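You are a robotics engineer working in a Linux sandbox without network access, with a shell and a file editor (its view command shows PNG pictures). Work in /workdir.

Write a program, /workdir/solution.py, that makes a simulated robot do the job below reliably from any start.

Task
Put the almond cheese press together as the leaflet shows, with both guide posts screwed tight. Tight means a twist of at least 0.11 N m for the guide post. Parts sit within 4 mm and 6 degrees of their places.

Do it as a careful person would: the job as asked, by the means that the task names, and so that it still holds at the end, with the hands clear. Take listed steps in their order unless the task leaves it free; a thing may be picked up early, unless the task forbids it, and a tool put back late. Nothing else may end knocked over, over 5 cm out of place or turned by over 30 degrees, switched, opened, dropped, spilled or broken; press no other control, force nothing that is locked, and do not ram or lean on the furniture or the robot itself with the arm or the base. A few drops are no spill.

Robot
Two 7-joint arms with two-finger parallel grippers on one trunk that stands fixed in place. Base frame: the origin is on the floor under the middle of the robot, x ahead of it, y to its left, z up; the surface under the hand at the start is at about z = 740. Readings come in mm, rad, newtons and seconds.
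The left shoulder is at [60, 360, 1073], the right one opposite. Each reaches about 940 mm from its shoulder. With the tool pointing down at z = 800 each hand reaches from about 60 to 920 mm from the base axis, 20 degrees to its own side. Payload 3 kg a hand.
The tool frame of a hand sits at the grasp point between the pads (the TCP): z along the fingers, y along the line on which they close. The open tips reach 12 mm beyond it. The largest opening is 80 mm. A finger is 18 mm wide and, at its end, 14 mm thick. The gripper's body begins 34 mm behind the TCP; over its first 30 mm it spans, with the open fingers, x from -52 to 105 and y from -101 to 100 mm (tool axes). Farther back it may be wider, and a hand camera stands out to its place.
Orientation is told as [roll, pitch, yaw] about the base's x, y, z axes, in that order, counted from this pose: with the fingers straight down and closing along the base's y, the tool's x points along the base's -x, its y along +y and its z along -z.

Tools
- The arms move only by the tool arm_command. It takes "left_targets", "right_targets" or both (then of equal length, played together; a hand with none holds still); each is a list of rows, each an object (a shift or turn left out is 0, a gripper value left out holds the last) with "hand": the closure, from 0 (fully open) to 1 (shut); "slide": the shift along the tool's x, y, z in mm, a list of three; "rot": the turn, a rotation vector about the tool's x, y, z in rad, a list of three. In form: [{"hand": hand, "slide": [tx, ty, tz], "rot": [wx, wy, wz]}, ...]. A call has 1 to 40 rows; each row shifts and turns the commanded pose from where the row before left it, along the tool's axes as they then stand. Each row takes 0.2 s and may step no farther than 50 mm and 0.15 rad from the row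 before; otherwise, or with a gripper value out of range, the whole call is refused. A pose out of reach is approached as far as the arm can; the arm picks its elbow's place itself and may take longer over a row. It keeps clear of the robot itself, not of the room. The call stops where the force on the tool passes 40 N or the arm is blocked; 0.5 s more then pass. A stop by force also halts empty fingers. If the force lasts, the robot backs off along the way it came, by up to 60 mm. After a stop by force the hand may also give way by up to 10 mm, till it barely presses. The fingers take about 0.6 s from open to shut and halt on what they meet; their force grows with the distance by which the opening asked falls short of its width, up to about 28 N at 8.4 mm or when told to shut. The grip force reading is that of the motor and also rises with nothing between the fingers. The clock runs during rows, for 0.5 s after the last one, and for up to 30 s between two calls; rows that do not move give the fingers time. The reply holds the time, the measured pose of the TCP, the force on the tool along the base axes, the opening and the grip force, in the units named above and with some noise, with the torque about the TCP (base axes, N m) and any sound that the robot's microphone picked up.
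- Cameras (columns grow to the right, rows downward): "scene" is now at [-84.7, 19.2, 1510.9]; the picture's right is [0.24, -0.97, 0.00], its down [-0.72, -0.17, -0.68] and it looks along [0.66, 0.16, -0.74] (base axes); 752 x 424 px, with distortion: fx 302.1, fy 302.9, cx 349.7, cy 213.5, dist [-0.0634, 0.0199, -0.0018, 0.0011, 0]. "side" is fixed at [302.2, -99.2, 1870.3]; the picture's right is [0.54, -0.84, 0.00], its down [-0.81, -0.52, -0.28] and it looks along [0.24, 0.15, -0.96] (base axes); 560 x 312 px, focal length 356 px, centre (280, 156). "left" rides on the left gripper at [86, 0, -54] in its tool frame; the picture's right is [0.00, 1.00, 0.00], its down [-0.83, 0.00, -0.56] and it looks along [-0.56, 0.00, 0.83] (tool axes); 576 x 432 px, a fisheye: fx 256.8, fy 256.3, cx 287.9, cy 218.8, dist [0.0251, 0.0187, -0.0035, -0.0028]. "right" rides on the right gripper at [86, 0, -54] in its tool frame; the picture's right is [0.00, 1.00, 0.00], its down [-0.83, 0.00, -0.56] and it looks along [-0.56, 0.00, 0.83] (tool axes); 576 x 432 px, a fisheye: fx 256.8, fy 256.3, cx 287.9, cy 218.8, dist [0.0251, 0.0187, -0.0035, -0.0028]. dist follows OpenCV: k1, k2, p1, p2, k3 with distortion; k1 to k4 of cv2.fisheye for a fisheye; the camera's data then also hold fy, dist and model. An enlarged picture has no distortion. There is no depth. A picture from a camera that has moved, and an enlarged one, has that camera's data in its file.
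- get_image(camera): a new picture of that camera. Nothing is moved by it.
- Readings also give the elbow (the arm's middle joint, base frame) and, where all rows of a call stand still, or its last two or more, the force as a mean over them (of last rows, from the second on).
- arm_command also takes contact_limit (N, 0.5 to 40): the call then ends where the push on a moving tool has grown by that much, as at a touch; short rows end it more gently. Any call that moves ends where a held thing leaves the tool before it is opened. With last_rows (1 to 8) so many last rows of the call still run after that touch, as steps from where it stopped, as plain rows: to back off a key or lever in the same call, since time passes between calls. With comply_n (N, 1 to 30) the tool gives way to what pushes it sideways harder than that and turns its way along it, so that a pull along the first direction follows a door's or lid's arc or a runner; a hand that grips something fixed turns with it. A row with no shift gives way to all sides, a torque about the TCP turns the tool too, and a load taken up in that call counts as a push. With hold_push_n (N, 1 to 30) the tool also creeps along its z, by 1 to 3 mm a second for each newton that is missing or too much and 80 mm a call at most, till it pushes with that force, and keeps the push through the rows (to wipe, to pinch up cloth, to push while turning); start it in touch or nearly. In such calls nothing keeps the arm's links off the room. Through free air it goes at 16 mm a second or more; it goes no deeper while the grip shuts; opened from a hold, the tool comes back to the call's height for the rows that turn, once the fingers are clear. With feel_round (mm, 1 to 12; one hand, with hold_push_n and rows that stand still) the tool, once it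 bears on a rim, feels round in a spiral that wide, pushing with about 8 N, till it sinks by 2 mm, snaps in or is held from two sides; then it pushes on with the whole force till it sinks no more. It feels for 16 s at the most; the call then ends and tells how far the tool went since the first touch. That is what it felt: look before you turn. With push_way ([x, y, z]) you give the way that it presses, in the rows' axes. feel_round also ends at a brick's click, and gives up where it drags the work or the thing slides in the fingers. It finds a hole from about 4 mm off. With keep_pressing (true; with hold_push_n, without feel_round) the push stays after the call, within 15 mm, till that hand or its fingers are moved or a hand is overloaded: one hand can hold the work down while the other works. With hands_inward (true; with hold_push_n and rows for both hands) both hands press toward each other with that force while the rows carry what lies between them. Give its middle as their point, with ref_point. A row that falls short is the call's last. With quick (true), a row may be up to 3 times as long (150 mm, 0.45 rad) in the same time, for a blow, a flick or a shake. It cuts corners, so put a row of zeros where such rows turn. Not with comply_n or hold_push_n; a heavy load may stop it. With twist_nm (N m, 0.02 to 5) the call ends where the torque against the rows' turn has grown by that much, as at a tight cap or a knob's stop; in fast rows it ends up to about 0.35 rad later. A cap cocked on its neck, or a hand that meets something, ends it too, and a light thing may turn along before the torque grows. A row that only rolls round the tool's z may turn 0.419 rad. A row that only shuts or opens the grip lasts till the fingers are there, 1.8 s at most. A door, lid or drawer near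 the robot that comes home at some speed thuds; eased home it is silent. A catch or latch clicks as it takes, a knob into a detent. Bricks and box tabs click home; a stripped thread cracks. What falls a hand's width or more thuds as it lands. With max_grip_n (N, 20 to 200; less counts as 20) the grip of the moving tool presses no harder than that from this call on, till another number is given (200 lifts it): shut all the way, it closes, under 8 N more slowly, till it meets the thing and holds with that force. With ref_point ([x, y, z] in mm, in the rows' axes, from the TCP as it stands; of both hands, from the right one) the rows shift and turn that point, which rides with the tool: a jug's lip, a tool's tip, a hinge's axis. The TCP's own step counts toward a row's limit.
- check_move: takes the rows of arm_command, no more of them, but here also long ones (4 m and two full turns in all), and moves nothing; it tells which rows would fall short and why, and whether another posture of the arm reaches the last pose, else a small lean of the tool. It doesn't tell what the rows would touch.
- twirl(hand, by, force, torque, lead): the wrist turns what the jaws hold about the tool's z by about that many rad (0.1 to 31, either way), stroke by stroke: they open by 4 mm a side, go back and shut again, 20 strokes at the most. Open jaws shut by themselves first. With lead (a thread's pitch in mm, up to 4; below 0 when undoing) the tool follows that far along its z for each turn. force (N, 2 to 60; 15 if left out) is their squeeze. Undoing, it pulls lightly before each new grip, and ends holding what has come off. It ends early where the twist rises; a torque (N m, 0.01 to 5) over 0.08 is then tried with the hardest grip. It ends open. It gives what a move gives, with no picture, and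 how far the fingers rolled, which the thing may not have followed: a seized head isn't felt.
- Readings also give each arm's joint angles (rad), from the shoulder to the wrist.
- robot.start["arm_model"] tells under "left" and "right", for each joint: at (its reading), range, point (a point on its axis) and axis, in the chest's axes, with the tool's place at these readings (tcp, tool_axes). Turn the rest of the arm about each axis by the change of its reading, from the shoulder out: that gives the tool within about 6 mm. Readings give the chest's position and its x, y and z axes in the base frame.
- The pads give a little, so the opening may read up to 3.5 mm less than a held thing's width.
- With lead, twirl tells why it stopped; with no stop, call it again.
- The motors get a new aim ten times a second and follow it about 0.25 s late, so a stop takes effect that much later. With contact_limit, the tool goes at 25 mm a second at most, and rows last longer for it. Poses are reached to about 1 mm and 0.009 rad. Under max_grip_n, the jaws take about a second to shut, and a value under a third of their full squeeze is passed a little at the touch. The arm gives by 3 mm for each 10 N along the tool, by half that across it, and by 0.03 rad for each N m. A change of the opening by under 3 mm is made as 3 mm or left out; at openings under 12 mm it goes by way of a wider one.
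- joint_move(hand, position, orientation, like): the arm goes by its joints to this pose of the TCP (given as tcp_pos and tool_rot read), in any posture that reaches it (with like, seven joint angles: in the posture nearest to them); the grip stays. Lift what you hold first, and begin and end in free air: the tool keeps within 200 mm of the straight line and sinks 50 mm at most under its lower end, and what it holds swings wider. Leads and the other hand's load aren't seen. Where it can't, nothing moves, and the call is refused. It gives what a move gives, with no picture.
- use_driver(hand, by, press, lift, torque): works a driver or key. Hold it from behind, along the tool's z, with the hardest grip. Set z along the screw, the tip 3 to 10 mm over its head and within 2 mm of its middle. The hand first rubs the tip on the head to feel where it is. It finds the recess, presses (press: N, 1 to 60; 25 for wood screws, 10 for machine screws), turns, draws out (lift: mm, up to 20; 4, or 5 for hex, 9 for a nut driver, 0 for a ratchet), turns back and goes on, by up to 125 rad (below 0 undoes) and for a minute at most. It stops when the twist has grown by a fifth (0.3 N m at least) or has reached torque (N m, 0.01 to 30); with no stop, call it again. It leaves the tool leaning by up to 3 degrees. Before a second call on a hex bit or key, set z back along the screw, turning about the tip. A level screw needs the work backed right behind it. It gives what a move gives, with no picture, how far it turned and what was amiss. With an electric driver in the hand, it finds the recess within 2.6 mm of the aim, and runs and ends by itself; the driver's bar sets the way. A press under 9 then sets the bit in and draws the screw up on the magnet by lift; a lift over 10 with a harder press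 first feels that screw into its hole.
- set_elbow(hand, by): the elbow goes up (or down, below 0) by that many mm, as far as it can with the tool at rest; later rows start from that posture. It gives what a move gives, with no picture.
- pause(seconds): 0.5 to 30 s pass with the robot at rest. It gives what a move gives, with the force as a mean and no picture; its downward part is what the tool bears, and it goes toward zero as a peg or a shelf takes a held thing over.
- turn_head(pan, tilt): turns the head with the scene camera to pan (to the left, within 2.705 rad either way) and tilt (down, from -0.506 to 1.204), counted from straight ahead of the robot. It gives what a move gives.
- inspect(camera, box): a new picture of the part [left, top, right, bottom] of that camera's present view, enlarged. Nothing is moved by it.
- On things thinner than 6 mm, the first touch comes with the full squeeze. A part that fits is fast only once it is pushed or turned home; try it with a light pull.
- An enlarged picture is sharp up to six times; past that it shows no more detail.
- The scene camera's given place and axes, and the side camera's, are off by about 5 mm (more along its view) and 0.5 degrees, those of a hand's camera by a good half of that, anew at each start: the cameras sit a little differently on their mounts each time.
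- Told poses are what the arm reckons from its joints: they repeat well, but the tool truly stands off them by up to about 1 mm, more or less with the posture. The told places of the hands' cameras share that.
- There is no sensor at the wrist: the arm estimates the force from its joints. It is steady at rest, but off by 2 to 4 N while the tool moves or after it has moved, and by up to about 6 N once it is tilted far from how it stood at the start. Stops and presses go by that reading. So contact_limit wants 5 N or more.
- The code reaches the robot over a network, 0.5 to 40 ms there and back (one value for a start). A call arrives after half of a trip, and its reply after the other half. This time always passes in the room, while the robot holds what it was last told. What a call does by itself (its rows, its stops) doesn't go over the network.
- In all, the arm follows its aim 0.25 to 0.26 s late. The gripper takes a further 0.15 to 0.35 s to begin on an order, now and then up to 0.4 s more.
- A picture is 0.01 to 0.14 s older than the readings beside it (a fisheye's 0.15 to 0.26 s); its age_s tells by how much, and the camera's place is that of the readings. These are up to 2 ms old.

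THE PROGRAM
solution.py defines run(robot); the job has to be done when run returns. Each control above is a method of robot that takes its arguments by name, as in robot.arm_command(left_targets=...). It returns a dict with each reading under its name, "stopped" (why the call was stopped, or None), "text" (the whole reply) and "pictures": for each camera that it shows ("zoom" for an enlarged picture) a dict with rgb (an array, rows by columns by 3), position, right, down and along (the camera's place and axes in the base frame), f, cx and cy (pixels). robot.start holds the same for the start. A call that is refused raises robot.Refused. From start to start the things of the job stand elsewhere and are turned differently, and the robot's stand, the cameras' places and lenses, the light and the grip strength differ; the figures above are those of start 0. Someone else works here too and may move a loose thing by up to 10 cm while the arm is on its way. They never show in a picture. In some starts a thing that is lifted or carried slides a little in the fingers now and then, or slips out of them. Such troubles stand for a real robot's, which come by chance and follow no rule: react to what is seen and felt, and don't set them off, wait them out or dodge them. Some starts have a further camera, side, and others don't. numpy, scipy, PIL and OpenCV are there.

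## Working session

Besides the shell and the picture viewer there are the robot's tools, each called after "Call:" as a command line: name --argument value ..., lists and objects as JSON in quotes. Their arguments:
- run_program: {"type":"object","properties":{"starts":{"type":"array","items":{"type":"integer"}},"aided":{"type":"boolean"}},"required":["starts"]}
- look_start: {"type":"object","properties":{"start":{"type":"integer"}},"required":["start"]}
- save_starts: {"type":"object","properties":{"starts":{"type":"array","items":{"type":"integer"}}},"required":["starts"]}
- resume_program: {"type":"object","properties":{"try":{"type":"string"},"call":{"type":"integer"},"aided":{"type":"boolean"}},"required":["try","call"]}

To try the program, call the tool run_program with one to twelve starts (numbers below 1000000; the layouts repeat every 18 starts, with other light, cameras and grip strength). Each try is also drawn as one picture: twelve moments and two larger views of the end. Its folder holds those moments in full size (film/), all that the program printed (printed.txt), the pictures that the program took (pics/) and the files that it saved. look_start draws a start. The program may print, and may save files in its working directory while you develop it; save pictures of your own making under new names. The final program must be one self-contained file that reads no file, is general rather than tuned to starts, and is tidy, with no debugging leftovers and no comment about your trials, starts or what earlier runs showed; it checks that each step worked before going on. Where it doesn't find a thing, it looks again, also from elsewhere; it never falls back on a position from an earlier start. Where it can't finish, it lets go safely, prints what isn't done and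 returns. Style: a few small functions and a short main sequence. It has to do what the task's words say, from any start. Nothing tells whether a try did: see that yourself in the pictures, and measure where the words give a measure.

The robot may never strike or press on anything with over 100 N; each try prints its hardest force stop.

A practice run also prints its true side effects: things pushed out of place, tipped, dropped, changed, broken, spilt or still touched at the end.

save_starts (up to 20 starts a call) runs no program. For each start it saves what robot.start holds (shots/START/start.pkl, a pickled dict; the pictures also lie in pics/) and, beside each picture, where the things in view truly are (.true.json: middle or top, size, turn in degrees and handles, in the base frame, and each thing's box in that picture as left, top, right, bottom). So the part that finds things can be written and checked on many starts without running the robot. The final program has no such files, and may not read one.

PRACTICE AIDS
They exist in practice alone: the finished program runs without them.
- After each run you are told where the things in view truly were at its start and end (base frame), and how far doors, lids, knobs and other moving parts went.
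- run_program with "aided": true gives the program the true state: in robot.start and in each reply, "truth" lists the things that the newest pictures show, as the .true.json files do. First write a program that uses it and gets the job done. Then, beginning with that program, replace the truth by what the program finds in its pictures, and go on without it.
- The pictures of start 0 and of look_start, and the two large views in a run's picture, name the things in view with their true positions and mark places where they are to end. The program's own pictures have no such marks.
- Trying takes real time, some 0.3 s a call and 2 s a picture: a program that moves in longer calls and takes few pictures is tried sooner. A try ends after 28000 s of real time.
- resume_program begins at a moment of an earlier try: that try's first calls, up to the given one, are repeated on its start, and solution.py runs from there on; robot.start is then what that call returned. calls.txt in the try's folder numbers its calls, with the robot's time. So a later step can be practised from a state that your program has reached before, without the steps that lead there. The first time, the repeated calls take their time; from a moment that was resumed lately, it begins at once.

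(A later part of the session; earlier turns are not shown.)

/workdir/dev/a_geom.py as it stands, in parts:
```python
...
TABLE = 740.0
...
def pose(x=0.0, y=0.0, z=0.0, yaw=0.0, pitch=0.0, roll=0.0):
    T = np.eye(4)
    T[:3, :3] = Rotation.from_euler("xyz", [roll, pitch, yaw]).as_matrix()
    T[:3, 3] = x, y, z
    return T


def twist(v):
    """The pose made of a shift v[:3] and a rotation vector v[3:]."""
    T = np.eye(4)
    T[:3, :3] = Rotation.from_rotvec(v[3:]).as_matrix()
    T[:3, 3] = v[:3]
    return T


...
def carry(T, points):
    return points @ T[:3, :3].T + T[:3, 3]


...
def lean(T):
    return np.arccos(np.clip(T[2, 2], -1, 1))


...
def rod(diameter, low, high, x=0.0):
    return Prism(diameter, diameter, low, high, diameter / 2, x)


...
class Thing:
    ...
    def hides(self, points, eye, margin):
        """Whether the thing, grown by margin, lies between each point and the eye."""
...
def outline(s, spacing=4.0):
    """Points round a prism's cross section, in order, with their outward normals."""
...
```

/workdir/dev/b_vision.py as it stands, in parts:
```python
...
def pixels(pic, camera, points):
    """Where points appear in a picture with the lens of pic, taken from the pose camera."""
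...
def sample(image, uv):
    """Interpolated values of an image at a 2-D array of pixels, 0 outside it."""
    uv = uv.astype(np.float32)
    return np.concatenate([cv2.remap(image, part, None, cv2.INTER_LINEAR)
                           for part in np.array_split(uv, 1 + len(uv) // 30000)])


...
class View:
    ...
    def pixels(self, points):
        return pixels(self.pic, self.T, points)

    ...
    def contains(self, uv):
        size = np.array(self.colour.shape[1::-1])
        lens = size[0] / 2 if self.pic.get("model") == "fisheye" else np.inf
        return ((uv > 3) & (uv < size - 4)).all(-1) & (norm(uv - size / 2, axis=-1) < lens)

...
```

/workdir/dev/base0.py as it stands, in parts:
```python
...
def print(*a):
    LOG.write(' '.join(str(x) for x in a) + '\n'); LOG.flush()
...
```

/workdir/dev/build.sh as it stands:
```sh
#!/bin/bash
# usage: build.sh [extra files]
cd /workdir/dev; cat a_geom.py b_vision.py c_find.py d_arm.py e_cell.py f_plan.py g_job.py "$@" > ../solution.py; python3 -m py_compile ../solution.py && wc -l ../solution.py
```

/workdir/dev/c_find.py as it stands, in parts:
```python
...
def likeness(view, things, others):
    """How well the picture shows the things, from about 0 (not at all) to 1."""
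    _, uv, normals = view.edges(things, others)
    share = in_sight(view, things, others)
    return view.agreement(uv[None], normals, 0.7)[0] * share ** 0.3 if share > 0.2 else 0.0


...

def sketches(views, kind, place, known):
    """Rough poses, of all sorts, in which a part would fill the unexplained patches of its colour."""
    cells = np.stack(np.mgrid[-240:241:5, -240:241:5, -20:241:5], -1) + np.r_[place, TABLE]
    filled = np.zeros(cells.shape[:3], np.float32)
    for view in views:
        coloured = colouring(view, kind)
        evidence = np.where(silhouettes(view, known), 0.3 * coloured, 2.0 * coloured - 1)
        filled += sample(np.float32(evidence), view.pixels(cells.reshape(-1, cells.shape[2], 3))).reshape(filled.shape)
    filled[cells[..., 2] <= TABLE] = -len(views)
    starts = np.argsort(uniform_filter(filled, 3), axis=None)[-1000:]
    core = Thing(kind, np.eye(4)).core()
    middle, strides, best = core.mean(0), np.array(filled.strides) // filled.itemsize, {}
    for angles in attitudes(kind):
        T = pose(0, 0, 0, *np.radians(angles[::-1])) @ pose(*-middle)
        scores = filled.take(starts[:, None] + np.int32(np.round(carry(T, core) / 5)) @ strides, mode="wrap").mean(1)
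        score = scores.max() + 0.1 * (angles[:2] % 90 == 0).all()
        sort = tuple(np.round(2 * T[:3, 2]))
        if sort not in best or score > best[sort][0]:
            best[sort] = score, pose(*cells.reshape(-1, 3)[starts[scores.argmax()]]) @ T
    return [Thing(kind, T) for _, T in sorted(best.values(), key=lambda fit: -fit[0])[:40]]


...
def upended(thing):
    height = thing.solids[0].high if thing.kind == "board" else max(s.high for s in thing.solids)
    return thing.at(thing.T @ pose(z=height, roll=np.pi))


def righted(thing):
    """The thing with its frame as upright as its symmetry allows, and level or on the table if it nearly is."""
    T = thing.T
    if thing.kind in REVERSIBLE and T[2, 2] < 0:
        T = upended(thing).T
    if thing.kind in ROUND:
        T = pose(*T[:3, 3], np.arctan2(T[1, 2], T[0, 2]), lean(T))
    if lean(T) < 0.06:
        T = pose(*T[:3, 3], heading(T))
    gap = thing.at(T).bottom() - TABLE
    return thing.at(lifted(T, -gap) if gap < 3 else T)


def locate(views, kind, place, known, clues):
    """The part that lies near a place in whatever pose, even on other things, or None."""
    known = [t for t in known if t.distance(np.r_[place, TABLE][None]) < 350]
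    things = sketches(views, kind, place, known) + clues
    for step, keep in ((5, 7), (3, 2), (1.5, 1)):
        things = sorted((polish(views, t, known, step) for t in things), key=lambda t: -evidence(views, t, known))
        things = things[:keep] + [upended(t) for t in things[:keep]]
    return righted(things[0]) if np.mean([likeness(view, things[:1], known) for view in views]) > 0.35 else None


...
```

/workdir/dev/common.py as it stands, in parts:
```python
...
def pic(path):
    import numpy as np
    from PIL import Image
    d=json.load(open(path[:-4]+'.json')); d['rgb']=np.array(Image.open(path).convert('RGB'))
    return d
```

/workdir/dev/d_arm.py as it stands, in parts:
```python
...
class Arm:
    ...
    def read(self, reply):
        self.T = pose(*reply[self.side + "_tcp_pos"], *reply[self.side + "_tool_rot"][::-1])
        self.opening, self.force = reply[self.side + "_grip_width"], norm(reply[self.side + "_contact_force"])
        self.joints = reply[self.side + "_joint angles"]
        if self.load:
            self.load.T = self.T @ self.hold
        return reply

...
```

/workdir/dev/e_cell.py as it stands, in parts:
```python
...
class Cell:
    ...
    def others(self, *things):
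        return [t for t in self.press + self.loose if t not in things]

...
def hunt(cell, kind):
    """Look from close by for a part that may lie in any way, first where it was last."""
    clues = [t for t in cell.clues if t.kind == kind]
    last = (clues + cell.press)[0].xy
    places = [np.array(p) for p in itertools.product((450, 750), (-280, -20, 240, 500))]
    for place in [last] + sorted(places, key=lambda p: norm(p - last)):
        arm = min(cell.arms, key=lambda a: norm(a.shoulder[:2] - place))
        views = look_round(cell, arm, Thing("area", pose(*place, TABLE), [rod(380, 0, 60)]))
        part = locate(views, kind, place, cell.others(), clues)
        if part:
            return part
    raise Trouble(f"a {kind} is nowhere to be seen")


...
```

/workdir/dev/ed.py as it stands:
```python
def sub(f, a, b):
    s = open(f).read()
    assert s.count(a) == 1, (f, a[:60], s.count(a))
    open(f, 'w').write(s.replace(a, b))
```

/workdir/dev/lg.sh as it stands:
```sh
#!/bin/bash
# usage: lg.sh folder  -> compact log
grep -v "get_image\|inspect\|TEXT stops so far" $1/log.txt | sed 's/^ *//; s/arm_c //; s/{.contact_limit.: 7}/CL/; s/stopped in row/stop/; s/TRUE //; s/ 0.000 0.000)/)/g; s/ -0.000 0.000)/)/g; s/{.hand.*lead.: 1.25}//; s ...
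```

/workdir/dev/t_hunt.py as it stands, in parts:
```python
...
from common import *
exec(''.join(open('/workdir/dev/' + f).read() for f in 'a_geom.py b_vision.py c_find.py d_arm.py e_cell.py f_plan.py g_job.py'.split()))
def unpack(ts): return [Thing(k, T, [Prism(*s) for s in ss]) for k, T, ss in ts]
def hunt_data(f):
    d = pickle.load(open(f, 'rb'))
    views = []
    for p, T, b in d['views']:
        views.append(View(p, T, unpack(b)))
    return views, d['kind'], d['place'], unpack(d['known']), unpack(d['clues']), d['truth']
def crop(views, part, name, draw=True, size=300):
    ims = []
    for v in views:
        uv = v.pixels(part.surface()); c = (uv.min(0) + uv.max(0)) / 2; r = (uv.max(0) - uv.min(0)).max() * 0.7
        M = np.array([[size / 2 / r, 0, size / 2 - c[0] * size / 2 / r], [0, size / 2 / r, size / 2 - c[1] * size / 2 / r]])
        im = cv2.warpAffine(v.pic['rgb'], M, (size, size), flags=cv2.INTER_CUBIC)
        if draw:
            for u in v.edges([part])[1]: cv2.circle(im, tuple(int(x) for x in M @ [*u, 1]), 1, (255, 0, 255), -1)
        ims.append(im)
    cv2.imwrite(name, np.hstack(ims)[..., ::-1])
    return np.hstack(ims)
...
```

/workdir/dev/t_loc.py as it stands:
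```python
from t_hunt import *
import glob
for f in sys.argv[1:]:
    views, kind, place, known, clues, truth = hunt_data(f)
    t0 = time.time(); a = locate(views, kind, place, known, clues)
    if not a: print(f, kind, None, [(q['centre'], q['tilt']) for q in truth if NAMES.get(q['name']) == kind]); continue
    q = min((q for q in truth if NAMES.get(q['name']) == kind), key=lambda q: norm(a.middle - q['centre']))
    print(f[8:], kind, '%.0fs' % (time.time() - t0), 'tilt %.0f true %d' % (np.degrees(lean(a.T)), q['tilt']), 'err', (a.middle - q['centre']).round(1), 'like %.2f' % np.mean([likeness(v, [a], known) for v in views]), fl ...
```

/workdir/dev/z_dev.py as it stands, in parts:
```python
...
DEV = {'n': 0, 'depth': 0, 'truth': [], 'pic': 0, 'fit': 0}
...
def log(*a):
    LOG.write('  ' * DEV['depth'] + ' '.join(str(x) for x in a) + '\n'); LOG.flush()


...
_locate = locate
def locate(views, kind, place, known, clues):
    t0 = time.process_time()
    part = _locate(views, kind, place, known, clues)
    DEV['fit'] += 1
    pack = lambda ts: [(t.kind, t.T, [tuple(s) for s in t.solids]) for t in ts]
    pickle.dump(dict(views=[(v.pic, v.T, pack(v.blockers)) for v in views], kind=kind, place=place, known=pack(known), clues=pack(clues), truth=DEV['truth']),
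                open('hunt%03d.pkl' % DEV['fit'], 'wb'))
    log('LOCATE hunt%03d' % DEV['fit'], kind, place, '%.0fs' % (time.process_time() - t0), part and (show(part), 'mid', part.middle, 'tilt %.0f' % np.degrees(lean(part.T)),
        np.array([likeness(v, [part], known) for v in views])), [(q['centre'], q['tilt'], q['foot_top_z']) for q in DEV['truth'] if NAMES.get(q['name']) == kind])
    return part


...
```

```bash
cd /workdir/dev; cat > t_mouth.py <<'EOF'
from t_hunt import *
import re, glob
DISC = np.array([[r * np.cos(a), r * np.sin(a), 0] for r in (10, 18, 23, 27.5) for a in np.arange(24) * np.pi / 12])
def uneven(view, mould, others):
    out = []
    for t in (mould, upended(mould)):
        p = carry(t.T, DISC + [0, 0, 55])
        ray = view.eye - p.mean(0)
        c = ray @ t.T[:3, 2] / norm(ray)
        seen = view.contains(view.pixels(p))
        for o in view.blockers + others: seen &= ~o.hides(p, view.eye, 2)
        if c > 0.2 and seen.mean() > 0.5:
            b = sample(view.colour, view.pixels(p)[:, None])[:, 0, 0]
            b2 = np.where(seen, b, np.nan).reshape(4, 24)
            out.append('%.2f/%.2f/%.2f(c%.1f)' % (b[seen].std(), np.subtract(*np.percentile(b[seen], [90, 10])), np.nanmedian(b2[3] - b2[2]), c))
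        else: out.append('-')
    return ' '.join(out)
for lg in sorted(glob.glob('/workdir/runs/*/log.txt')):
    for m in re.finditer(r"LOCATE (hunt\d+) mould.*?mould\(([^)]*)\)", open(lg).read()):
        f = lg[:-7] + m.group(1) + '.pkl'
        try: views, kind, place, known, clues, truth = hunt_data(f)
        except Exception as e: print(f, e); continue
        v = [float(x) for x in m.group(2).replace('|', '').split()]
        t = Thing('mould', pose(*v))
        print(f[14:], 'tilt %.0f' % np.degrees(lean(t.T)), [q['tilt'] for q in truth if 'mould' in q['name'] and norm(q['centre'] - t.middle) < 15])
        print('     ', ' | '.join(uneven(v, t, known) for v in views))
EOF
python3 t_mouth.py
```

```text
014_start101/hunt119.pkl tilt 7 [6]
      0.32/0.82/0.34(c0.8) - | 0.26/0.66/0.25(c0.8) - | 0.30/0.81/0.37(c0.8) - | 0.25/0.69/0.34(c0.7) - | 0.23/0.64/0.30(c0.7) - | 0.27/0.70/0.42(c0.6) -
014_start105/hunt104.pkl tilt 7 [7]
      0.27/0.70/0.23(c0.7) - | 0.23/0.67/0.06(c0.6) - | 0.23/0.59/0.08(c0.7) - | 0.22/0.59/0.07(c0.6) - | 0.26/0.68/0.33(c0.7) - | 0.32/0.84/0.66(c0.7) -
014_start105/hunt122.pkl tilt 7 [6]
      0.28/0.75/0.29(c0.7) - | 0.24/0.64/0.35(c0.7) - | 0.25/0.60/0.27(c0.7) - | 0.23/0.61/0.17(c0.6) - | 0.25/0.68/0.20(c0.7) - | 0.29/0.80/0.43(c0.7) -
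014_start105/hunt146.pkl tilt 106 [73]
      - 0.30/0.80/0.22(c0.5) | 0.24/0.58/0.01(c0.2) - | - - | - 0.29/0.84/0.28(c0.6) | - 0.34/0.85/0.37(c0.7) | - 0.29/0.76/0.28(c0.5)
014_start107/hunt104.pkl tilt 7 [6]
      0.33/0.87/0.33(c0.7) - | 0.24/0.67/0.13(c0.6) - | 0.23/0.59/0.04(c0.7) - | 0.27/0.74/0.02(c0.6) - | 0.28/0.74/0.32(c0.7) - | 0.37/1.04/0.55(c0.7) -
014_start111/hunt135.pkl tilt 7 [6]
      0.37/1.00/0.35(c0.7) - | 0.26/0.69/0.13(c0.6) - | 0.25/0.67/0.20(c0.7) - | 0.23/0.59/0.05(c0.6) - | 0.28/0.75/0.37(c0.7) - | 0.32/0.86/0.38(c0.7) -
019_start107/hunt074.pkl tilt 0 [0]
      0.31/0.80/0.35(c0.8) - | 0.37/0.99/0.23(c0.7) - | 0.31/0.81/0.38(c0.8) - | 0.30/0.77/0.42(c0.7) - | 0.38/1.02/0.51(c0.8) - | 0.39/0.97/0.56(c0.7) -
019_start112/hunt089.pkl tilt 0 [0]
      0.30/0.78/0.43(c0.8) - | 0.18/0.47/0.27(c0.8) - | 0.30/0.80/0.46(c0.8) - | 0.24/0.63/0.35(c0.6) - | 0.31/0.80/0.45(c0.7) - | 0.32/0.82/0.57(c0.6) -
019_start113/hunt089.pkl tilt 0 [0]
      0.27/0.73/0.37(c0.8) - | 0.24/0.61/0.30(c0.7) - | 0.25/0.67/0.37(c0.7) - | 0.32/0.85/0.38(c0.8) - | 0.35/0.91/0.43(c0.8) - | 0.46/1.32/0.63(c0.9) -
020_start117/hunt082.pkl tilt 0 [180]
      0.11/0.24/-0.18(c0.7) - | 0.09/0.23/-0.12(c0.6) - | 0.11/0.21/-0.11(c0.6) - | 0.13/0.14/-0.06(c0.6) - | 0.14/0.26/-0.19(c0.8) - | 0.08/0.19/-0.14(c0.9) -
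020_start121/hunt076.pkl tilt 0 [0]
      0.30/0.77/0.33(c0.8) - | 0.30/0.78/0.30(c0.7) - | 0.26/0.62/0.29(c0.8) - | 0.27/0.71/0.35(c0.7) - | 0.35/0.90/0.46(c0.8) - | 0.37/0.90/0.56(c0.7) -
```

```bash
cd /workdir/dev; sed -i 's/for r in (10, 18, 23, 27.5)/for r in (10, 17, 22, 25.5)/; s|out.append(.%.2f/%.2f/%.2f(c%.1f). % .*|out.append("%.2f/%.2f" % (b[seen].std(), np.nanmedian(np.abs(b2[3] - b2[1]))))|' t_mouth.py; python3 t_mouth.py; sed -i 's/for r in (10, 17, 22, 25.5)/for r in (8, 14, 19, 23)/' t_mouth.py;  python3 t_mouth.py
```

```text
014_start101/hunt119.pkl tilt 7 [6]
      0.30/0.44 - | 0.24/0.47 - | 0.27/0.43 - | 0.25/0.39 - | 0.22/0.36 - | 0.26/0.35 -
014_start105/hunt104.pkl tilt 7 [7]
      0.27/0.33 - | 0.24/0.26 - | 0.25/0.28 - | 0.24/0.22 - | 0.27/0.35 - | 0.25/0.45 -
014_start105/hunt122.pkl tilt 7 [6]
      0.27/0.36 - | 0.24/0.32 - | 0.26/0.35 - | 0.25/0.30 - | 0.26/0.33 - | 0.26/0.49 -
014_start105/hunt146.pkl tilt 106 [73]
      - 0.32/0.05 | 0.19/0.15 - | - - | - 0.31/0.13 | - 0.35/0.16 | - 0.30/0.13
014_start107/hunt104.pkl tilt 7 [6]
      0.33/0.36 - | 0.25/0.24 - | 0.25/0.31 - | 0.29/0.24 - | 0.30/0.36 - | 0.35/0.43 -
014_start111/hunt135.pkl tilt 7 [6]
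      0.37/0.38 - | 0.28/0.40 - | 0.25/0.33 - | 0.25/0.25 - | 0.29/0.39 - | 0.31/0.47 -
019_start107/hunt074.pkl tilt 0 [0]
      0.28/0.44 - | 0.35/0.42 - | 0.27/0.42 - | 0.26/0.40 - | 0.34/0.54 - | 0.33/0.57 -
019_start112/hunt089.pkl tilt 0 [0]
      0.24/0.38 - | 0.16/0.31 - | 0.24/0.40 - | 0.24/0.33 - | 0.26/0.44 - | 0.26/0.53 -
019_start113/hunt089.pkl tilt 0 [0]
      0.22/0.37 - | 0.23/0.31 - | 0.22/0.35 - | 0.28/0.43 - | 0.30/0.49 - | 0.37/0.65 -
020_start117/hunt082.pkl tilt 0 [180]
      0.03/0.01 - | 0.05/0.03 - | 0.03/0.02 - | 0.05/0.01 - | 0.03/0.01 - | 0.01/0.01 -
020_start121/hunt076.pkl tilt 0 [0]
      0.27/0.39 - | 0.26/0.42 - | 0.24/0.35 - | 0.26/0.36 - | 0.32/0.55 - | 0.32/0.58 -
014_start101/hunt119.pkl tilt 7 [6]
      0.23/0.27 - | 0.16/0.23 - | 0.21/0.28 - | 0.19/0.10 - | 0.16/0.14 - | 0.20/0.19 -
014_start105/hunt104.pkl tilt 7 [7]
      0.22/0.23 - | 0.20/0.18 - | 0.20/0.21 - | 0.21/0.12 - | 0.22/0.20 - | 0.19/0.18 -
014_start105/hunt122.pkl tilt 7 [6]
      0.22/0.20 - | 0.18/0.13 - | 0.20/0.23 - | 0.20/0.10 - | 0.20/0.19 - | 0.18/0.14 -
014_start105/hunt146.pkl tilt 106 [73]
      - 0.31/0.12 | 0.13/0.12 - | - - | - 0.29/0.15 | - 0.33/0.14 | - 0.29/0.15
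014_start107/hunt104.pkl tilt 7 [6]
      0.26/0.27 - | 0.21/0.17 - | 0.19/0.25 - | 0.25/0.20 - | 0.23/0.21 - | 0.28/0.22 -
014_start111/hunt135.pkl tilt 7 [6]
      0.31/0.29 - | 0.22/0.29 - | 0.20/0.21 - | 0.21/0.12 - | 0.23/0.23 - | 0.25/0.21 -
019_start107/hunt074.pkl tilt 0 [0]
      0.23/0.23 - | 0.31/0.26 - | 0.21/0.19 - | 0.20/0.21 - | 0.26/0.33 - | 0.23/0.33 -
019_start112/hunt089.pkl tilt 0 [0]
      0.19/0.19 - | 0.11/0.17 - | 0.18/0.25 - | 0.19/0.12 - | 0.18/0.25 - | 0.16/0.26 -
019_start113/hunt089.pkl tilt 0 [0]
      0.16/0.18 - | 0.18/0.20 - | 0.16/0.21 - | 0.23/0.28 - | 0.23/0.25 - | 0.27/0.32 -
020_start117/hunt082.pkl tilt 0 [180]
      0.01/0.00 - | 0.04/0.02 - | 0.01/0.01 - | 0.02/0.00 - | 0.01/0.01 - | 0.01/0.00 -
020_start121/hunt076.pkl tilt 0 [0]
      0.22/0.24 - | 0.21/0.26 - | 0.20/0.25 - | 0.21/0.19 - | 0.24/0.35 - | 0.22/0.34 -
```

```bash
cd /workdir/dev; mkdir -p old5; cp ?_*.py old5/; python3 - <<'EOF'
from ed import sub
sub('c_find.py', '''def righted(thing):''', '''def wrong_way_up(views, mould, others):
    """Whether the pictures belie which end of a mould is open: its mouth is shaded unevenly, its floor evenly."""
    disc, votes = np.vstack([outline(rod(diameter, 0, 0))[0] for diameter in (20, 36, 50)]) + [0, 0, 55], 0
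    for view, (sign, end) in itertools.product(views, ((1, mould), (-1, upended(mould)))):
        points, ray = carry(end.T, disc), view.eye - end.middle
        seen = ~np.any([t.hides(points, view.eye, 2) for t in view.blockers + others], axis=0)
        seen &= view.contains(view.pixels(points))
        if ray @ end.T[:3, 2] > 0.3 * norm(ray) and seen.mean() > 0.5:
            votes += sign * np.sign(0.1 - sample(view.colour, view.pixels(points[seen, None]))[..., 0].std())
    return votes > 0


def righted(thing):''')
sub('c_find.py', '''    return righted(things[0]) if np.mean([likeness(view, things[:1], known) for view in views]) > 0.35 else None
''', '''    if np.mean([likeness(view, things[:1], known) for view in views]) < 0.35:
        return None
    best, reverse = things
    return righted(reverse if kind == "mould" and wrong_way_up(views, best, known) else best)
''')
EOF
python3 t_loc.py ../runs/020_start117/hunt082.pkl ../runs/014_start105/hunt146.pkl ../runs/014_start105/hunt104.pkl ../runs/019_start112/hunt089.pkl ../runs/019_start113/hunt117.pkl; grep -H "LOCATE" ../runs/020*/log.txt | sed 's/.*runs\///; s/array.*)) / /' | cut -c1-260
```

```text
020_start117/hunt082.pkl mould 8s tilt 179 true 180 err [-0.  -0.9  1.2] like 0.80
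014_start105/hunt146.pkl mould 9s tilt 73 true 73 err [-1.8 -1.1  0.8] like 0.81
014_start105/hunt104.pkl mould 7s tilt 8 true 7 err [-1.6 -1.5  0.5] like 0.69
019_start112/hunt089.pkl mould 9s tilt 0 true 0 err [1.1 1.1 0.5] like 0.83
../runs/019_start113/hunt117.pkl follower None [([643.0, 70.0, 811.0], 0), ([577.0, -381.0, 759.0], 101)]
020_start115/log.txt:    LOCATE hunt070 tray [567.28 250.91] 11s ('tray(567.0 246.9 740.0 | -0.176 0.000 0.000)', 'mid',  [([567.0, 246.0, 752.0], 0, [740.0, 764.0])]
020_start115/log.txt:    LOCATE hunt105 follower [499.86 224.47] 12s ('follower(525.5 202.8 765.8 | 2.463 1.414 3.142)', 'mid',  [([554.0, 179.0, 759.0], 101, [718.0, 799.0]), ([498.0, -196.0, 777.0], 0, [740.0, 815.0])]
020_start117/log.txt:    LOCATE hunt082 mould [721.86 -37.34] 9s ('mould(837.6 -111.9 740.0 | 3.105 0.000 0.000)', 'mid',  [([837.0, -111.0, 767.0], 180, [740.0, 795.0]), ([798.0, -153.0, 767.0], 0, [740.0, 795.0])]
020_start117/log.txt:    LOCATE hunt230 follower [ 664.56 -117.53] 10s ('follower(664.8 -118.8 738.5 | -0.807 0.000 0.000)', 'mid',  [([643.0, 216.0, 811.0], 0, [774.0, 849.0]), ([665.0, -119.0, 777.0], 0, [740.0, 815.0])]
020_start121/log.txt:    LOCATE hunt076 mould [665.65 -60.15] 9s ('mould(664.8 -61.4 740.0 | -1.094 0.000 0.000)', 'mid',  [([564.0, -193.0, 767.0], 0, [740.0, 795.0]), ([665.0, -62.0, 767.0], 0, [740.0, 795.0])]
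020_start121/log.txt:    LOCATE hunt138 weight [454.81  15.96] 10s ('weight(464.6 -5.1 740.0 | 1.892 0.000 0.000)', 'mid',  [([703.0, 103.0, 880.0], 0, [865.0, 896.0]), ([464.0, -5.0, 755.0], 0, [740.0, 771.0])]
020_start122/log.txt:    LOCATE hunt105 follower [572.29 -84.39] 10s ('follower(550.8 -135.6 764.3 | -3.042 1.486 0.000)', 'mid',  [([701.0, 207.0, 811.0], 0, [774.0, 849.0]), ([513.0, -139.0, 768.0], 84, [737.0, 799.0])]
020_start123/log.txt:    LOCATE hunt099 follower [ 649.3  -258.25] 10s ('follower(611.3 -333.5 738.5 | -2.808 0.000 0.000)', 'mid',  [([700.0, 199.0, 811.0], 0, [774.0, 849.0]), ([611.0, -333.0, 777.0], 0, [740.0, 815.0])]
```

```bash
cd /workdir/dev; python3 t_stat.py ../runs/020_start1{03,12,15,16,18,19,20,21,22,23,24}; grep -c "hold_push_n" ../runs/020*/log.txt
```

```text
../runs/020_start103 [[-90.37 3.18 57.69 | 1.8846 1.8723 0.5780], [-85.43 -1.81 51.84 | 1.8706 1.8835 0.5845]] [1.21 -1.99 2.18 | 0
   hold {'left': array([ 0.3,  0.1, -1. ]), 'right': array([-0.1,  0.3,  0.5])} downs [-1  7 -1 -1 -2 -1 -1 -1  0 -2  0  0 -1 -3]
    l:ba[-0.8 -0.4] l:po[-0.1 -0.2] l:ba[-0.2 -0.9] r:po[ 0.2 -0.4] l:ba[-0.8 -0.3] l:tr[-0.1 -0.1] l:tr[-0.8  0.6] l:mo[-0.5 -0. ] r:mo[-0.1  0.2] l:po[ 0.3 -0.2] r:bo[-0.4  0.3] l:bo[-1.1  0.4] l:po[ 0.6 -0.4]
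../runs/020_start112 [[-88.31 -0.25 56.89 | 1.8778 1.8814 0.5797], [-85.38 2.05 48.47 | 1.8844 1.8814 0.5782]] [0.05 -1.05 -5.48 | 
   hold {'left': array([ 0.3,  0.2, -0.5]), 'right': array([-0.6,  0.2, -0.2])} downs [-1  0  0 -1  0  0 -1  0 -1 -1 -1 -2]
    l:ba[-0.5  0.2] l:po[-0.3  0.9] l:ba[-0.3  0.6] r:po[-0.   1.1] l:ba[-0.2 -0.4] l:tr[0.  0.4] l:tr[0.  0.6] l:mo[-0.4  0.7] r:mo[0.  1.3] l:po[0.4 0.8] r:bo[0.8 0.9] l:bo[0.4 0.9] l:po[0.4 0.7]
../runs/020_start115 [[-85.26 0.67 53.43 | 1.8841 1.8754 0.5835], [-86.83 -0.40 52.93 | 1.8737 1.8846 0.5816]] [-0.79 -1.42 4.92 | 
   hold {'left': array([ 0. ,  0.2, -0.4]), 'right': array([-0.1,  0.2, -0. ])} downs [-1  0  0 -1  0  0  0  1 -1 -1 -1  0 -1  0  0 -2]
    l:ba[-0.2  0.4] l:po[-0.7  0.7] l:ba[0.2 1.5] l:ba[0.  0.9] l:po[-0.5  1.9] l:ba[0.6 0.9] l:ba[0.5 0.5] l:tr[-0.3  1.4] l:tr[-2.5  0.4] l:mo[0.6 1.2] l:mo[-0.3  0. ] l:po[0.6 1.6] l:bo[-0.3  0.3]
../runs/020_start116 [[-90.64 -0.42 53.05 | 1.8805 1.8784 0.5794], [-86.63 2.01 52.05 | 1.8865 1.8765 0.5753]] [-1.90 1.60 -6.93 | 
   hold {'left': array([-0.1,  0.2,  0.4]), 'right': array([ 0.1,  0.1, -0.4])} downs [ 0  0  0 -1  0  0 -1  0  0  0  0 -2]
    l:ba[-0.3  0.6] l:po[-0.1  0.7] l:ba[0.9 1.3] r:po[-0.1 -0.2] l:ba[0.  0.9] r:tr[0.1 0.2] r:tr[-0.9  0.3] r:mo[-0.2  0. ] r:mo[-0.3 -0.2] r:po[ 0.1 -0.5] r:bo[-0.8  0.4] r:bo[-0.4 -0.5] l:po[1.1 1.3]
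../runs/020_start118 [[-86.17 0.86 53.51 | 1.8818 1.8759 0.5780], [-82.83 0.31 52.97 | 1.8824 1.8782 0.5779]] [-0.62 -3.45 -3.83 | 
   hold {'left': array([ 0.1,  0.1, -0.7]), 'right': array([ 0.2,  0.2, -0.4])} downs [-1 -1 -1 -1 -1 -1 -1 -1 -2 -1 -1 -2]
    l:ba[-0.5 -0. ] l:po[-0.5  0.6] l:ba[-0.7  0.5] l:po[0.2 1.1] l:ba[-0.4  0.6] l:tr[-0.7 -0.5] l:tr[-0.1  0.4] r:mo[-0.7  0.2] r:mo[-0.3  0.2] l:po[0.  1.2] r:bo[ 0.1 -0.1] l:bo[0.2 1.1] l:po[-0.2  0.7]
../runs/020_start119 [[-83.42 0.30 54.82 | 1.8827 1.8773 0.5811], [-92.36 -2.13 59.62 | 1.8839 1.8687 0.5828]] [0.91 -1.40 -0.86 | 
   hold {'left': array([-0. ,  0.2, -0.3]), 'right': array([-0.2,  0.1, -0.3])} downs [ 0 -1  0  0 -1  0  0  0  0 -1 -1 -1 -2]
    l:ba[0.5 0.4] l:po[0.  0.3] l:ba[0.9 0.4] l:po[0.1 1.5] l:ba[0.6 0.6] r:tr[ 0.  -0.4] r:tr[-1.  -1.8] l:mo[0.1 0.2] r:mo[ 0.2 -0.7] l:po[0.5 1.5] r:bo[-0.4 -0.8] r:bo[ 0.1 -0.1] l:po[0.5 0.6]
../runs/020_start120 [[-88.75 0.32 50.52 | 1.8772 1.8795 0.5850], [-89.32 -0.65 54.10 | 1.8843 1.8725 0.5801]] [-0.05 -0.03 -4.68 |
   hold {'left': array([-0.1,  0.3, -1.5]), 'right': array([-0.7,  0.2, -0. ])} downs [-2 -2  6 -2 -1 -1 -1 -2  0 -2  0  0 -3]
    l:ba[-0.9 -0.3] l:po[-0.4  1. ] l:ba[ 0.3 -0.2] l:po[-0.2  0.5] l:ba[-0.7  0.2] l:tr[-1.8  0.3] l:tr[-1.6  2.4] l:mo[-0.8 -0.2] r:mo[ 0.  -0.5] l:po[-0.7  0.8] r:bo[ 0.6 -0.6] r:bo[ 0.5 -0.3] l:po[-0.3  0.3]
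../runs/020_start121 [[-91.06 -0.91 55.97 | 1.8810 1.8825 0.5811], [-83.97 0.51 52.03 | 1.8833 1.8831 0.5738]] [1.22 -0.78 0.37 | -
   hold {'left': array([-0.3,  0.1, -0.9]), 'right': array([ 0. ,  0.2, -0.8])} downs [-1  0 -1  3 -1 -1 -1  0 -2 -1 -1 -2]
    l:ba[-0.3  1.4] l:po[-0.2  2.4] l:ba[1.3 0.6] r:po[ 0.3 -0.1] l:ba[0.5 1.1] l:tr[-0.5  1.2] l:tr[-0.7  1.4] l:tr[-1.7  3.5] l:mo[-0.3  1.8] r:mo[-0.   0.2] l:po[0.7 1.6] r:bo[-1.  -1.2] l:bo[0.8 0.9]
../runs/020_start122 [[-85.71 -1.60 47.05 | 1.8783 1.8822 0.5826], [-87.93 0.16 55.65 | 1.8804 1.8805 0.5807]] [-0.92 -2.07 1.31 | 
   hold {'left': array([-0.4,  0.3, -1.1]), 'right': array([-0.1,  0.3, -0.1])} downs [-2 -1  7 -2 -1 -1 -1  1 -1 -2  0  0 -1 -3]
    l:ba[-0.6  0.1] l:po[-0.1  1.1] l:ba[0.3 1.1] l:po[-0.2  1.4] l:ba[-0.  -0.1] l:tr[-1.1 -0.3] l:tr[-1.4  1.8] l:mo[-0.   0.8] l:mo[0.4 1. ] l:mo[0.5 0.5] l:po[0.  0.5] r:bo[-0.1 -0.2] l:bo[1.1 0.8]
../runs/020_start123 [[-83.77 2.86 49.29 | 1.8920 1.8744 0.5886], [-86.18 -0.75 50.39 | 1.8743 1.8814 0.5834]] [0.11 0.11 -20.53 | 
   hold {'left': array([-0.2,  0.5, -1.4]), 'right': array([-0.6,  0.3, -0.2])} downs [-1 -1 -2 -2 -1 -1 -2  0 -2 -1 -1 -2 -2]
    l:ba[-1.2 -0. ] l:po[-0.6  1.1] l:ba[0.8 0.2] l:po[-0.1  0.8] l:ba[-0.3 -0.1] l:tr[-0.5 -1.3] l:tr[-1.4  0.8] l:mo[-0.6  0.5] r:mo[ 0.4 -1.1] r:mo[ 0.7 -1. ] l:po[ 1.4 -0.3] r:bo[-0.1 -0.5] l:bo[-1.1 -0.4]
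../runs/020_start124 [[-88.76 -0.74 52.71 | 1.8821 1.8734 0.5811], [-83.91 0.11 55.55 | 1.8824 1.8824 0.5802]] [-1.42 -2.00 -1.92 |
   hold {'left': array([0.1, 0.1, 0.1]), 'right': array([ 0.1,  0.2, -0.9])} downs [-1  0  0 -1 -1 -1  0  0 -1 -1 -1 -1 -1]
    l:ba[-0.2 -0.5] l:po[-0.  -0.3] l:ba[ 0.5 -0.7] r:po[-0.7  0.3] l:ba[ 0.2 -0.6] l:tr[-0.7 -1.1] l:tr[-0.5 -0.7] l:mo[-0.5 -0.1] r:mo[-1.3  0.5] l:po[ 0.5 -0. ] r:bo[-0.4  0. ] l:bo[0.5 0. ] l:po[ 0.3 -0.1]
../runs/020_start103/log.txt:2
../runs/020_start112/log.txt:0
../runs/020_start115/log.txt:0
../runs/020_start116/log.txt:0
../runs/020_start117/log.txt:48
../runs/020_start118/log.txt:0
../runs/020_start119/log.txt:0
../runs/020_start120/log.txt:2
../runs/020_start121/log.txt:1
../runs/020_start122/log.txt:2
../runs/020_start123/log.txt:0
../runs/020_start124/log.txt:0
```

```bash
cd /workdir/dev; for s in 103 120 122 121; do echo == $s; ./lg.sh ../runs/020_start$s 210 | grep -B3 -A14 -m1 hold_push_n | grep -v "^fit\|^> check_hold" | sed 's/.push_way.: \[[^]]*\]//'; done; python3 - <<'EOF'
import sys; sys.argv=['x']
from t_hunt import *
views, kind, place, known, clues, truth = hunt_data('../runs/019_start113/hunt117.pkl')
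print(place, [c.T[:3,3] for c in clues], len(views))
ims=[cv2.resize(v.pic['rgb'],(480,360)) for v in views]
while len(ims)%3: ims.append(0*ims[0])
cv2.imwrite('/tmp/h.png', np.vstack([np.hstack(ims[i:i+3]) for i in range(0,len(ims),3)])[...,::-1])
EOF
```

```text
== 103
#110 t158 l 3  [703.4, 249.5, 926.7] [0.0, -0.019, -1.049] F [-0.9, 1.3, 0.4] w 19.2 q [-0.   0.5  0.2] 
#111 t160 l 6 CL [702.8, 249.4, 922.0] [0.0, -0.019, -1.049] F [-1.9, 0.6, 0.4] w 19.2 q [0.  0.5 0.2] stop 5 (left hand): the force on the tool changed by as much as was asked; the c
= bring_down 7.008661802135748
#112 t162 l 10 {'hold_push_n': 11, } [703.4, 249.0, 921.8] [0.0, -0.019, -1.049] F [-2.8, 0.1, 9.7] w 19.2 q [0.  0.5 0.2] 
hold post [0.16 0.07 -0.89 | -0.0029 0.0184 -0.0000] [705.0, 247.0] z[779.0, 948.0] yaw -90.0 tilt 1 err [-1.76  1.51]
#115 t180 l 10 {'hold_push_n': 11, , 'feel_round': 3} [705.9, 248.8, 921.8] [-0.003, -0.019, -1.063] F [-3.7, 1.4, 7.3] w 19.2 q [-0.
TEXT the left tool went since the first touch: [2.5, 0.0, 0.1]
#116 t181 l 5 CL [707.0, 249.0, 921.9] [-0.002, -0.023, -1.051] F [-0.1, 0.0, 0.7] w 19.2 q [-0.   0.5  0.2] stop 3 (left hand): the force on the tool changed by as much as was asked; the c
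hold post [0.37 -0.04 -0.84 | -0.0066 0.0185 -0.0001] [707.0, 248.0] z[779.0, 948.0] yaw -92.0 tilt 1 err [-0.59 -0.63]
#119 t183 l 5  [706.4, 249.3, 946.8] [-0.002, -0.023, -1.051] F [-0.6, 0.0, -1.0] w 19.2 q [-0.   0.5  0.2] 
== 120
#143 t191 l 3  [699.2, 207.9, 927.6] [0.009, -0.014, -1.005] F [-1.9, -0.9, -1.3] w 19.1 q [0.1 0.5 0.1] 
#144 t192 l 6 CL [700.3, 207.7, 922.4] [0.009, -0.014, -1.005] F [-1.5, -1.2, -0.8] w 19.1 q [0.1 0.5 0.1] stop 5 (left hand): the force on the tool changed by as much as was asked; the c
= bring_down 6.409993233636214
#145 t195 l 10 {'hold_push_n': 11, } [700.7, 206.7, 922.2] [0.01, -0.017, -1.005] F [-1.7, -2.0, 11.6] w 19.1 q [0.1 0.5 0.1] 
hold post [0.03 0.23 -1.70 | -0.0107 0.0215 -0.0001] [701.0, 206.0] z[779.0, 948.0] yaw -86.0 tilt 0 err [-0.49  1.27]
#148 t210 l 10 {'hold_push_n': 11, , 'feel_round': 3} [700.4, 208.5, 913.9] [0.011, -0.018, -0.991] F [0.2, -0.5, 0.0] w 19.2 q [0.1 0.
TEXT the left tool went since the first touch: [-0.1, 1.8, -8.2] / stop 10 (left hand): it sank and bears again, or is held from two sides; the commanded pose is now the measured one
#149 t212 l 2 CL [700.4, 208.5, 913.9] [0.011, -0.018, -0.99] F [0.2, -0.9, -0.9] w 19.2 q [0.1 0.5 0.1] stop 2 (left hand): the force on the tool changed by as much as was asked; the c
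hold post [0.26 0.28 -1.26 | -0.0114 0.0214 -0.0001] [701.0, 208.0] z[771.0, 940.0] yaw -89.0 tilt 0 err [-0.52  0.79]
> release left
#152 t214 l 1  [700.4, 208.5, 913.9] [0.011, -0.018, -0.99] F [-0.2, -1.0, -1.1] w 34.2 q [0.1 0.5 0.1] 
#153 t214 l 2  [700.8, 208.5, 973.2] [0.009, -0.018, -0.99] F [1.2, -0.3, -0.8] w 34.2 q [0.1 0.4 0.2] 
== 122
#158 t333 l 3  [701.0, 69.1, 927.3] [0.01, 0.021, -1.325] F [0.0, -1.1, -0.1] w 19.1 q [0.2 0.6 0.3] 
#159 t335 l 7 CL [700.3, 68.2, 922.4] [0.014, 0.021, -1.325] F [-1.6, -0.4, 0.7] w 19.1 q [0.2 0.7 0.3] stop 5 (left hand): the force on the tool changed by as much as was asked; the c
= bring_down 7.245159702228079
#160 t338 l 10 {'hold_push_n': 11, } [700.9, 67.8, 922.4] [0.012, 0.023, -1.325] F [-3.0, 0.2, 10.7] w 19.1 q [0.2 0.7 0.3] 
hold post [-0.74 0.24 -1.09 | -0.0088 -0.0171 0.0002] [701.0, 68.0] z[779.0, 948.0] yaw -105.0 tilt 2 err [0.54 1.23]
#163 t341 l 10 {'hold_push_n': 11, , 'feel_round': 3} [700.5, 68.6, 914.4] [0.014, 0.003, -1.323] F [-0.6, 0.1, 1.3] w 19.1 q [0.2 0
TEXT the left tool went since the first touch: [-0.6, 1.0, -7.8] / stop 10 (left hand): it sank and bears again, or is held from two sides; the commanded pose is now the measured one
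#164 t342 l 2 CL [700.4, 68.6, 914.4] [0.014, 0.003, -1.323] F [0.0, -0.1, 0.5] w 19.1 q [0.2 0.7 0.3] stop 2 (left hand): the force on the tool changed by as much as was asked; the c
hold post [-1.14 0.14 -1.07 | -0.0113 -0.0164 0.0002] [701.0, 67.0] z[771.0, 940.0] yaw -106.0 tilt 0 err [0.11 0.98]
> release left
#167 t344 l 1  [700.3, 68.6, 914.3] [0.014, 0.003, -1.323] F [-0.5, 0.2, 0.4] w 34.2 q [0.2 0.7 0.3] 
#168 t345 l 2  [700.2, 68.6, 974.0] [0.014, 0.002, -1.323] F [-0.3, 0.5, 0.6] w 34.2 q [0.2 0.6 0.3] 
== 121
#211 t564 l 3  [663.8, 150.4, 797.5] [0.001, 0.0, -1.574] F [-0.8, -1.0, -2.3] w 2.7 q [0.3 0.7 0. ] 
#212 t566 l 5 CL [665.2, 150.6, 792.0] [0.001, -0.002, -1.574] F [-0.7, -1.0, -1.0] w 2.7 q [0.3 0.7 0. ] stop 4 (left hand): the force on the tool changed by as much as was asked; the c
= bring_down 3.4115839186359835
#213 t568 l 10 {'hold_push_n': 11, } [665.3, 150.5, 791.9] [0.005, -0.002, -1.574] F [-4.7, -1.2, 9.1] w 2.7 q [0.3 0.7 0. ] 
hold tray [-0.43 -0.99 -5.25 | -0.0005 -0.0050 -0.0045] [703.0, 149.0] z[766.0, 790.0] yaw 90.0 tilt 0 err [0.13 1.48]
#216 t570 l 2 CL [665.2, 150.5, 791.9] [0.007, -0.002, -1.574] F [-0.8, -1.2, 0.1] w 2.7 q [0.3 0.7 0. ] stop 2 (left hand): the force on the tool changed by as much as was asked; the c
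hold tray [-0.62 -1.02 -4.76 | -0.0005 -0.0043 -0.0052] [703.0, 149.0] z[766.0, 790.0] yaw 90.0 tilt 0 err [-0.11  1.58]
> release left
#219 t572 l 1  [665.3, 150.5, 791.9] [-0.002, -0.002, -1.575] F [-0.5, -1.8, -1.0] w 16.7 q [0.3 0.7 0. ] 
#220 t574 l 2  [666.1, 150.6, 851.8] [-0.002, -0.002, -1.575] F [1.2, -1.0, -1.3] w 16.7 q [0.3 0.6 0. ] 
> check_seat  left tray(702.9 150.6 765.0 | -1.581 -0.006 -0.003) (702.5 151.0 766.0 | -1.577)
[ 645.31789854 -357.74969338] [array([ 645.31789854, -357.74969338,  963.58326995]), array([ 645.92704409, -357.54200344,  740.        ]), array([645.86709396,  -3.9854106 , 774.        ])] 6
```

View /tmp/h.png

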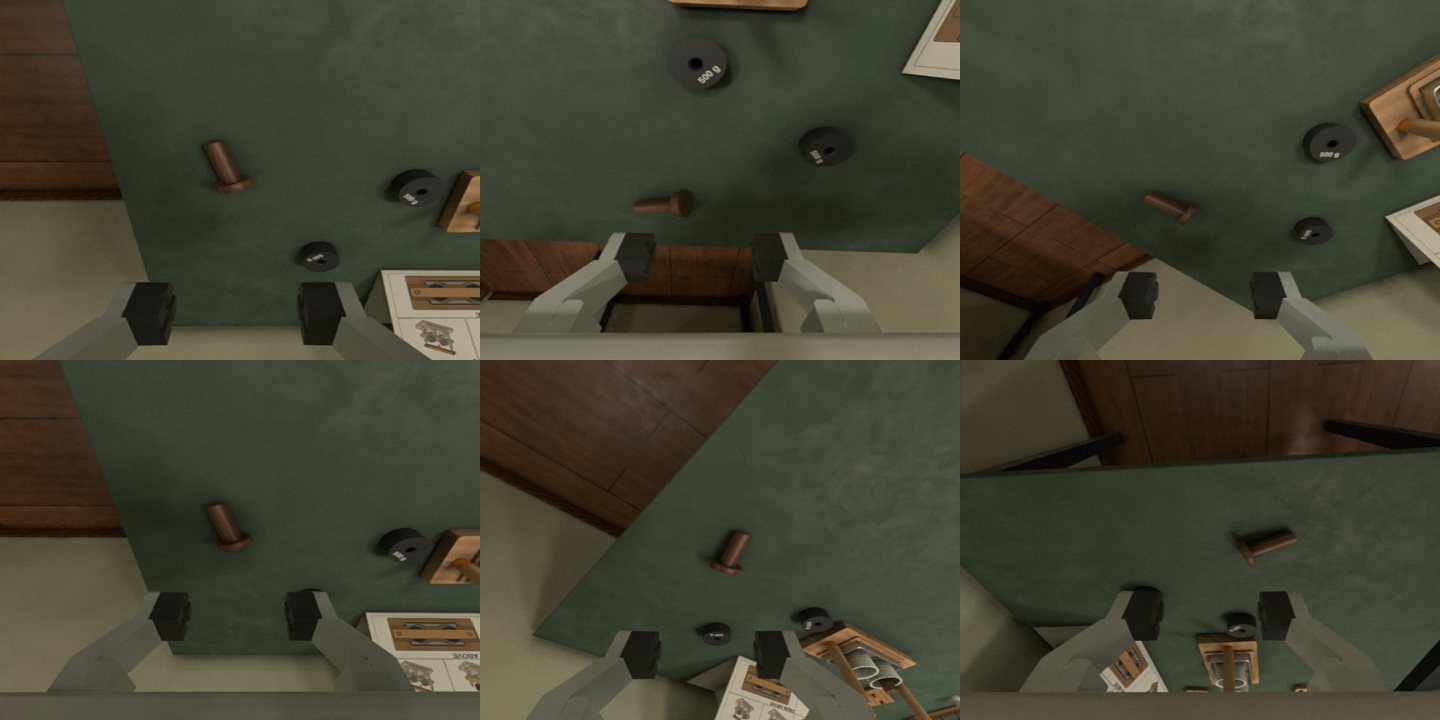

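```bash
cd /workdir/dev; python3 - <<'EOF'
from ed import sub
sub('c_find.py', 'def sketches(views, kind, place, known):', 'def sketches(views, kind, place, known, bare):')
sub('c_find.py', '''    filled[cells[..., 2] <= TABLE] = -len(views)
''', '''    beyond = Delaunay(bare[:, :2]).find_simplex(cells[:, :, :1, :2]) < 0
    filled[(cells[..., 2] <= TABLE) | beyond] = -len(views)
''')
sub('c_find.py', 'def locate(views, kind, place, known, clues):', 'def locate(views, kind, place, known, bare, clues):')
sub('c_find.py', 'sketches(views, kind, place, known) + clues', 'sketches(views, kind, place, known, bare) + clues')
sub('e_cell.py', 'locate(views, kind, place, cell.others(), clues)', 'locate(views, kind, place, cell.others(), cell.bare, clues)')
sub('z_dev.py', 'def locate(views, kind, place, known, clues):', 'def locate(views, kind, place, known, bare, clues):')
sub('z_dev.py', '_locate(views, kind, place, known, clues)', '_locate(views, kind, place, known, bare, clues)')
sub('z_dev.py', "clues=pack(clues), truth", "clues=pack(clues), bare=bare, truth")
sub('t_hunt.py', "def crop(", "BARE = np.array([[x, y, 740.] for x in (280, 1000) for y in (-460, 640)])\ndef crop(")
sub('t_hunt.py', "locate(views, kind, place, known, clues)", "locate(views, kind, place, known, BARE, clues)")
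sub('t_loc.py', "locate(views, kind, place, known, clues)", "locate(views, kind, place, known, BARE, clues)")
EOF
python3 t_loc.py ../runs/019_start113/hunt117.pkl; cat t_det.py | head -40; cat common.py
```

```text
019_start113/hunt117.pkl follower 9s tilt 101 true 101 err [-0.9  0.5 -0. ] like 0.66
from common import *
globals().update(load('a_geom.py','b_vision.py','c_find.py'))
for f in sorted(glob.glob('/workdir/runs/007_start*/shots.pkl'))[int(sys.argv[1])::2]:
    n=int(f.split('start')[1].split('/')[0]); d=pickle.load(open(f,'rb'))
    views=[View(d[k]) for k in 'ab']; known=[]; s=''; t0=time.time()
    tr=truth(n); off=None
    for kind,c in COUNT.items():
        vs=[View(d['full'])] if kind=='leaflet' else views
        t1=time.time()
        if kind=='post':
            st=[k for k in known if k.kind=='stand']
            got=confirm([(v,Thing('post',k.T@pose(x,0,14))) for v in vs for k in st for x in (-32,32)],known)
        else: got=detect(vs,kind,known)
        s+=' %s(%.0fs):'%(kind[:3],time.time()-t1)
        for i,g in enumerate(got):
            cand=[np.array(t['centre'][:2]) for t in tr if NAMES[t['name']]==kind]
            if kind=='leaflet': cand=[np.array(t['centre'][:2])-96.5*np.array([-np.sin(np.radians(t['yaw'])),np.cos(np.radians(t['yaw']))]) for t in tr if NAMES[t['name']]==kind]
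            e=min([g.xy-p for p in cand],key=norm) if cand else np.zeros(2)
            if kind=='base' and i==0: off=e
            s+=' %s%.2f/%.0f'%('' if i<c else 'x',max(likeness(v,[g],known) for v in vs),norm(e-off) if off is not None else 0)
        known+=got[:c]
        if len(got)<c: s+=' MISSING'
    bare,cl=chart(views,known)
    im=np.zeros((77,121,3),np.uint8)
    for p in bare: im[int((1020-p[0])/10),int((700-p[1])/10)]=(0,90,0)
    for p in cl: im[int((1020-p[0])/10),int((700-p[1])/10)]=(0,0,100+int(p[2]-740))
    for k in known:
        for p in k.surface():
            if p[0]<1020: im[int((1020-p[0])/10),int((700-p[1])/10),0]=255
    cv2.imwrite('/workdir/pics/ch%d.png'%n,cv2.resize(im,None,fx=3,fy=3,interpolation=0))
    print(n,'%.0fs'%(time.time()-t0),s,flush=True)
import json, glob, pickle, time, sys
NAMES={'press base':'base','drip tray':'tray','cheese mould':'mould','follower':'follower','iron weight':'weight','pressing board':'board','tie bar':'bar','guide post':'post','peg block':'stand','cheese press leaflet':'leaflet'}
def load(*files):
    g={}
    exec(''.join(open('/workdir/dev/'+f).read() for f in files), g)
    return g
def truth(n):
    things={}
    for f in glob.glob(f'/workdir/shots/{n%18}/pics/*.true.json'):
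        for t in json.load(open(f))['things']:
            if t['name'] in NAMES: things[(t['name'],tuple(t['centre']))]=t
    return list(things.values())

def pic(path):
    import numpy as np
    from PIL import Image
    d=json.load(open(path[:-4]+'.json')); d['rgb']=np.array(Image.open(path).convert('RGB'))
    return d
```

```bash
cd /workdir/dev; grep -n "^26[0-9]\|^27[0-9]" ../runs/020_start117/calls.txt | cut -c1-150 | head -12; head -3 ../runs/020_start117/calls.txt | cut -c1-200; grep "^corr" ../runs/020_start117/log.txt; cat > z_res.py <<'EOF'


def calibrate(cell):
    import re
    DEV['cell'] = cell
    v = [np.array([float(x) for x in s.replace('|', '').split()]) for s in re.findall(r'\[([-0-9. |]+)\]', CORR)]
    for arm, m in zip(cell.arms, v):
        arm.mount = twist(m)
    cell.correction = twist(v[2])
    cell.robot.get_image(camera='scene')
    cell.press = [Thing(k, pose(*p)) for k, p in PRESS]
    cell.clues = [Thing(k, pose(*p)) for k, p in CLUES]
    cell.loose = [Thing(k, pose(*p)) for k, p in LOOSE]


_run2 = run
def run(robot):
    robot.start['pictures'] = {s: robot.get_image(camera=s)['pictures'][s] for s in ('left', 'right', 'scene')}
    _run2(robot)
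EOF
cat > z_cfg.py <<EOF

CORR = "$(grep '^corr' ../runs/020_start117/log.txt)"
PRESS = [('base', (640.3, 179.9, 740, 1.538)), ('post', (643.6, 279.8, 766, 1.538)), ('post', (637, 79.9, 766, 1.538)), ('tray', (640.5, 179.5, 766, -1.603))]
CLUES = [('mould', (722, -37, 950))]
LOOSE = [('mould', (797.5, -155.2, 740))]
STEPS = STEPS[3:7]
EOF
./build.sh z_dev.py z_cfg.py z_res.py
```

```text
260:260 658.4 s arm_command
261:261 659.7 s arm_command
262:262 660.4 s arm_command
263:263 660.4 s inspect
264:264 662.8 s arm_command
265:265 663.5 s arm_command
266:266 664.8 s arm_command
267:267 665.7 s arm_command
268:268 671.6 s arm_command
269:269 672.9 s joint_move
270:270 672.9 s get_image
271:271 672.9 s inspect
1 1.1 s arm_command
2 3.8 s arm_command
3 4.5 s arm_command
corr ['[-90.71 -0.14 55.90 | 1.8826 1.8737 0.5777]', '[-86.01 -1.86 52.99 | 1.8729 1.8856 0.5846]'] [0.92 -1.14 -4.80 | -0.0039 0.0039 -0.0008]
1614 ../solution.py
```

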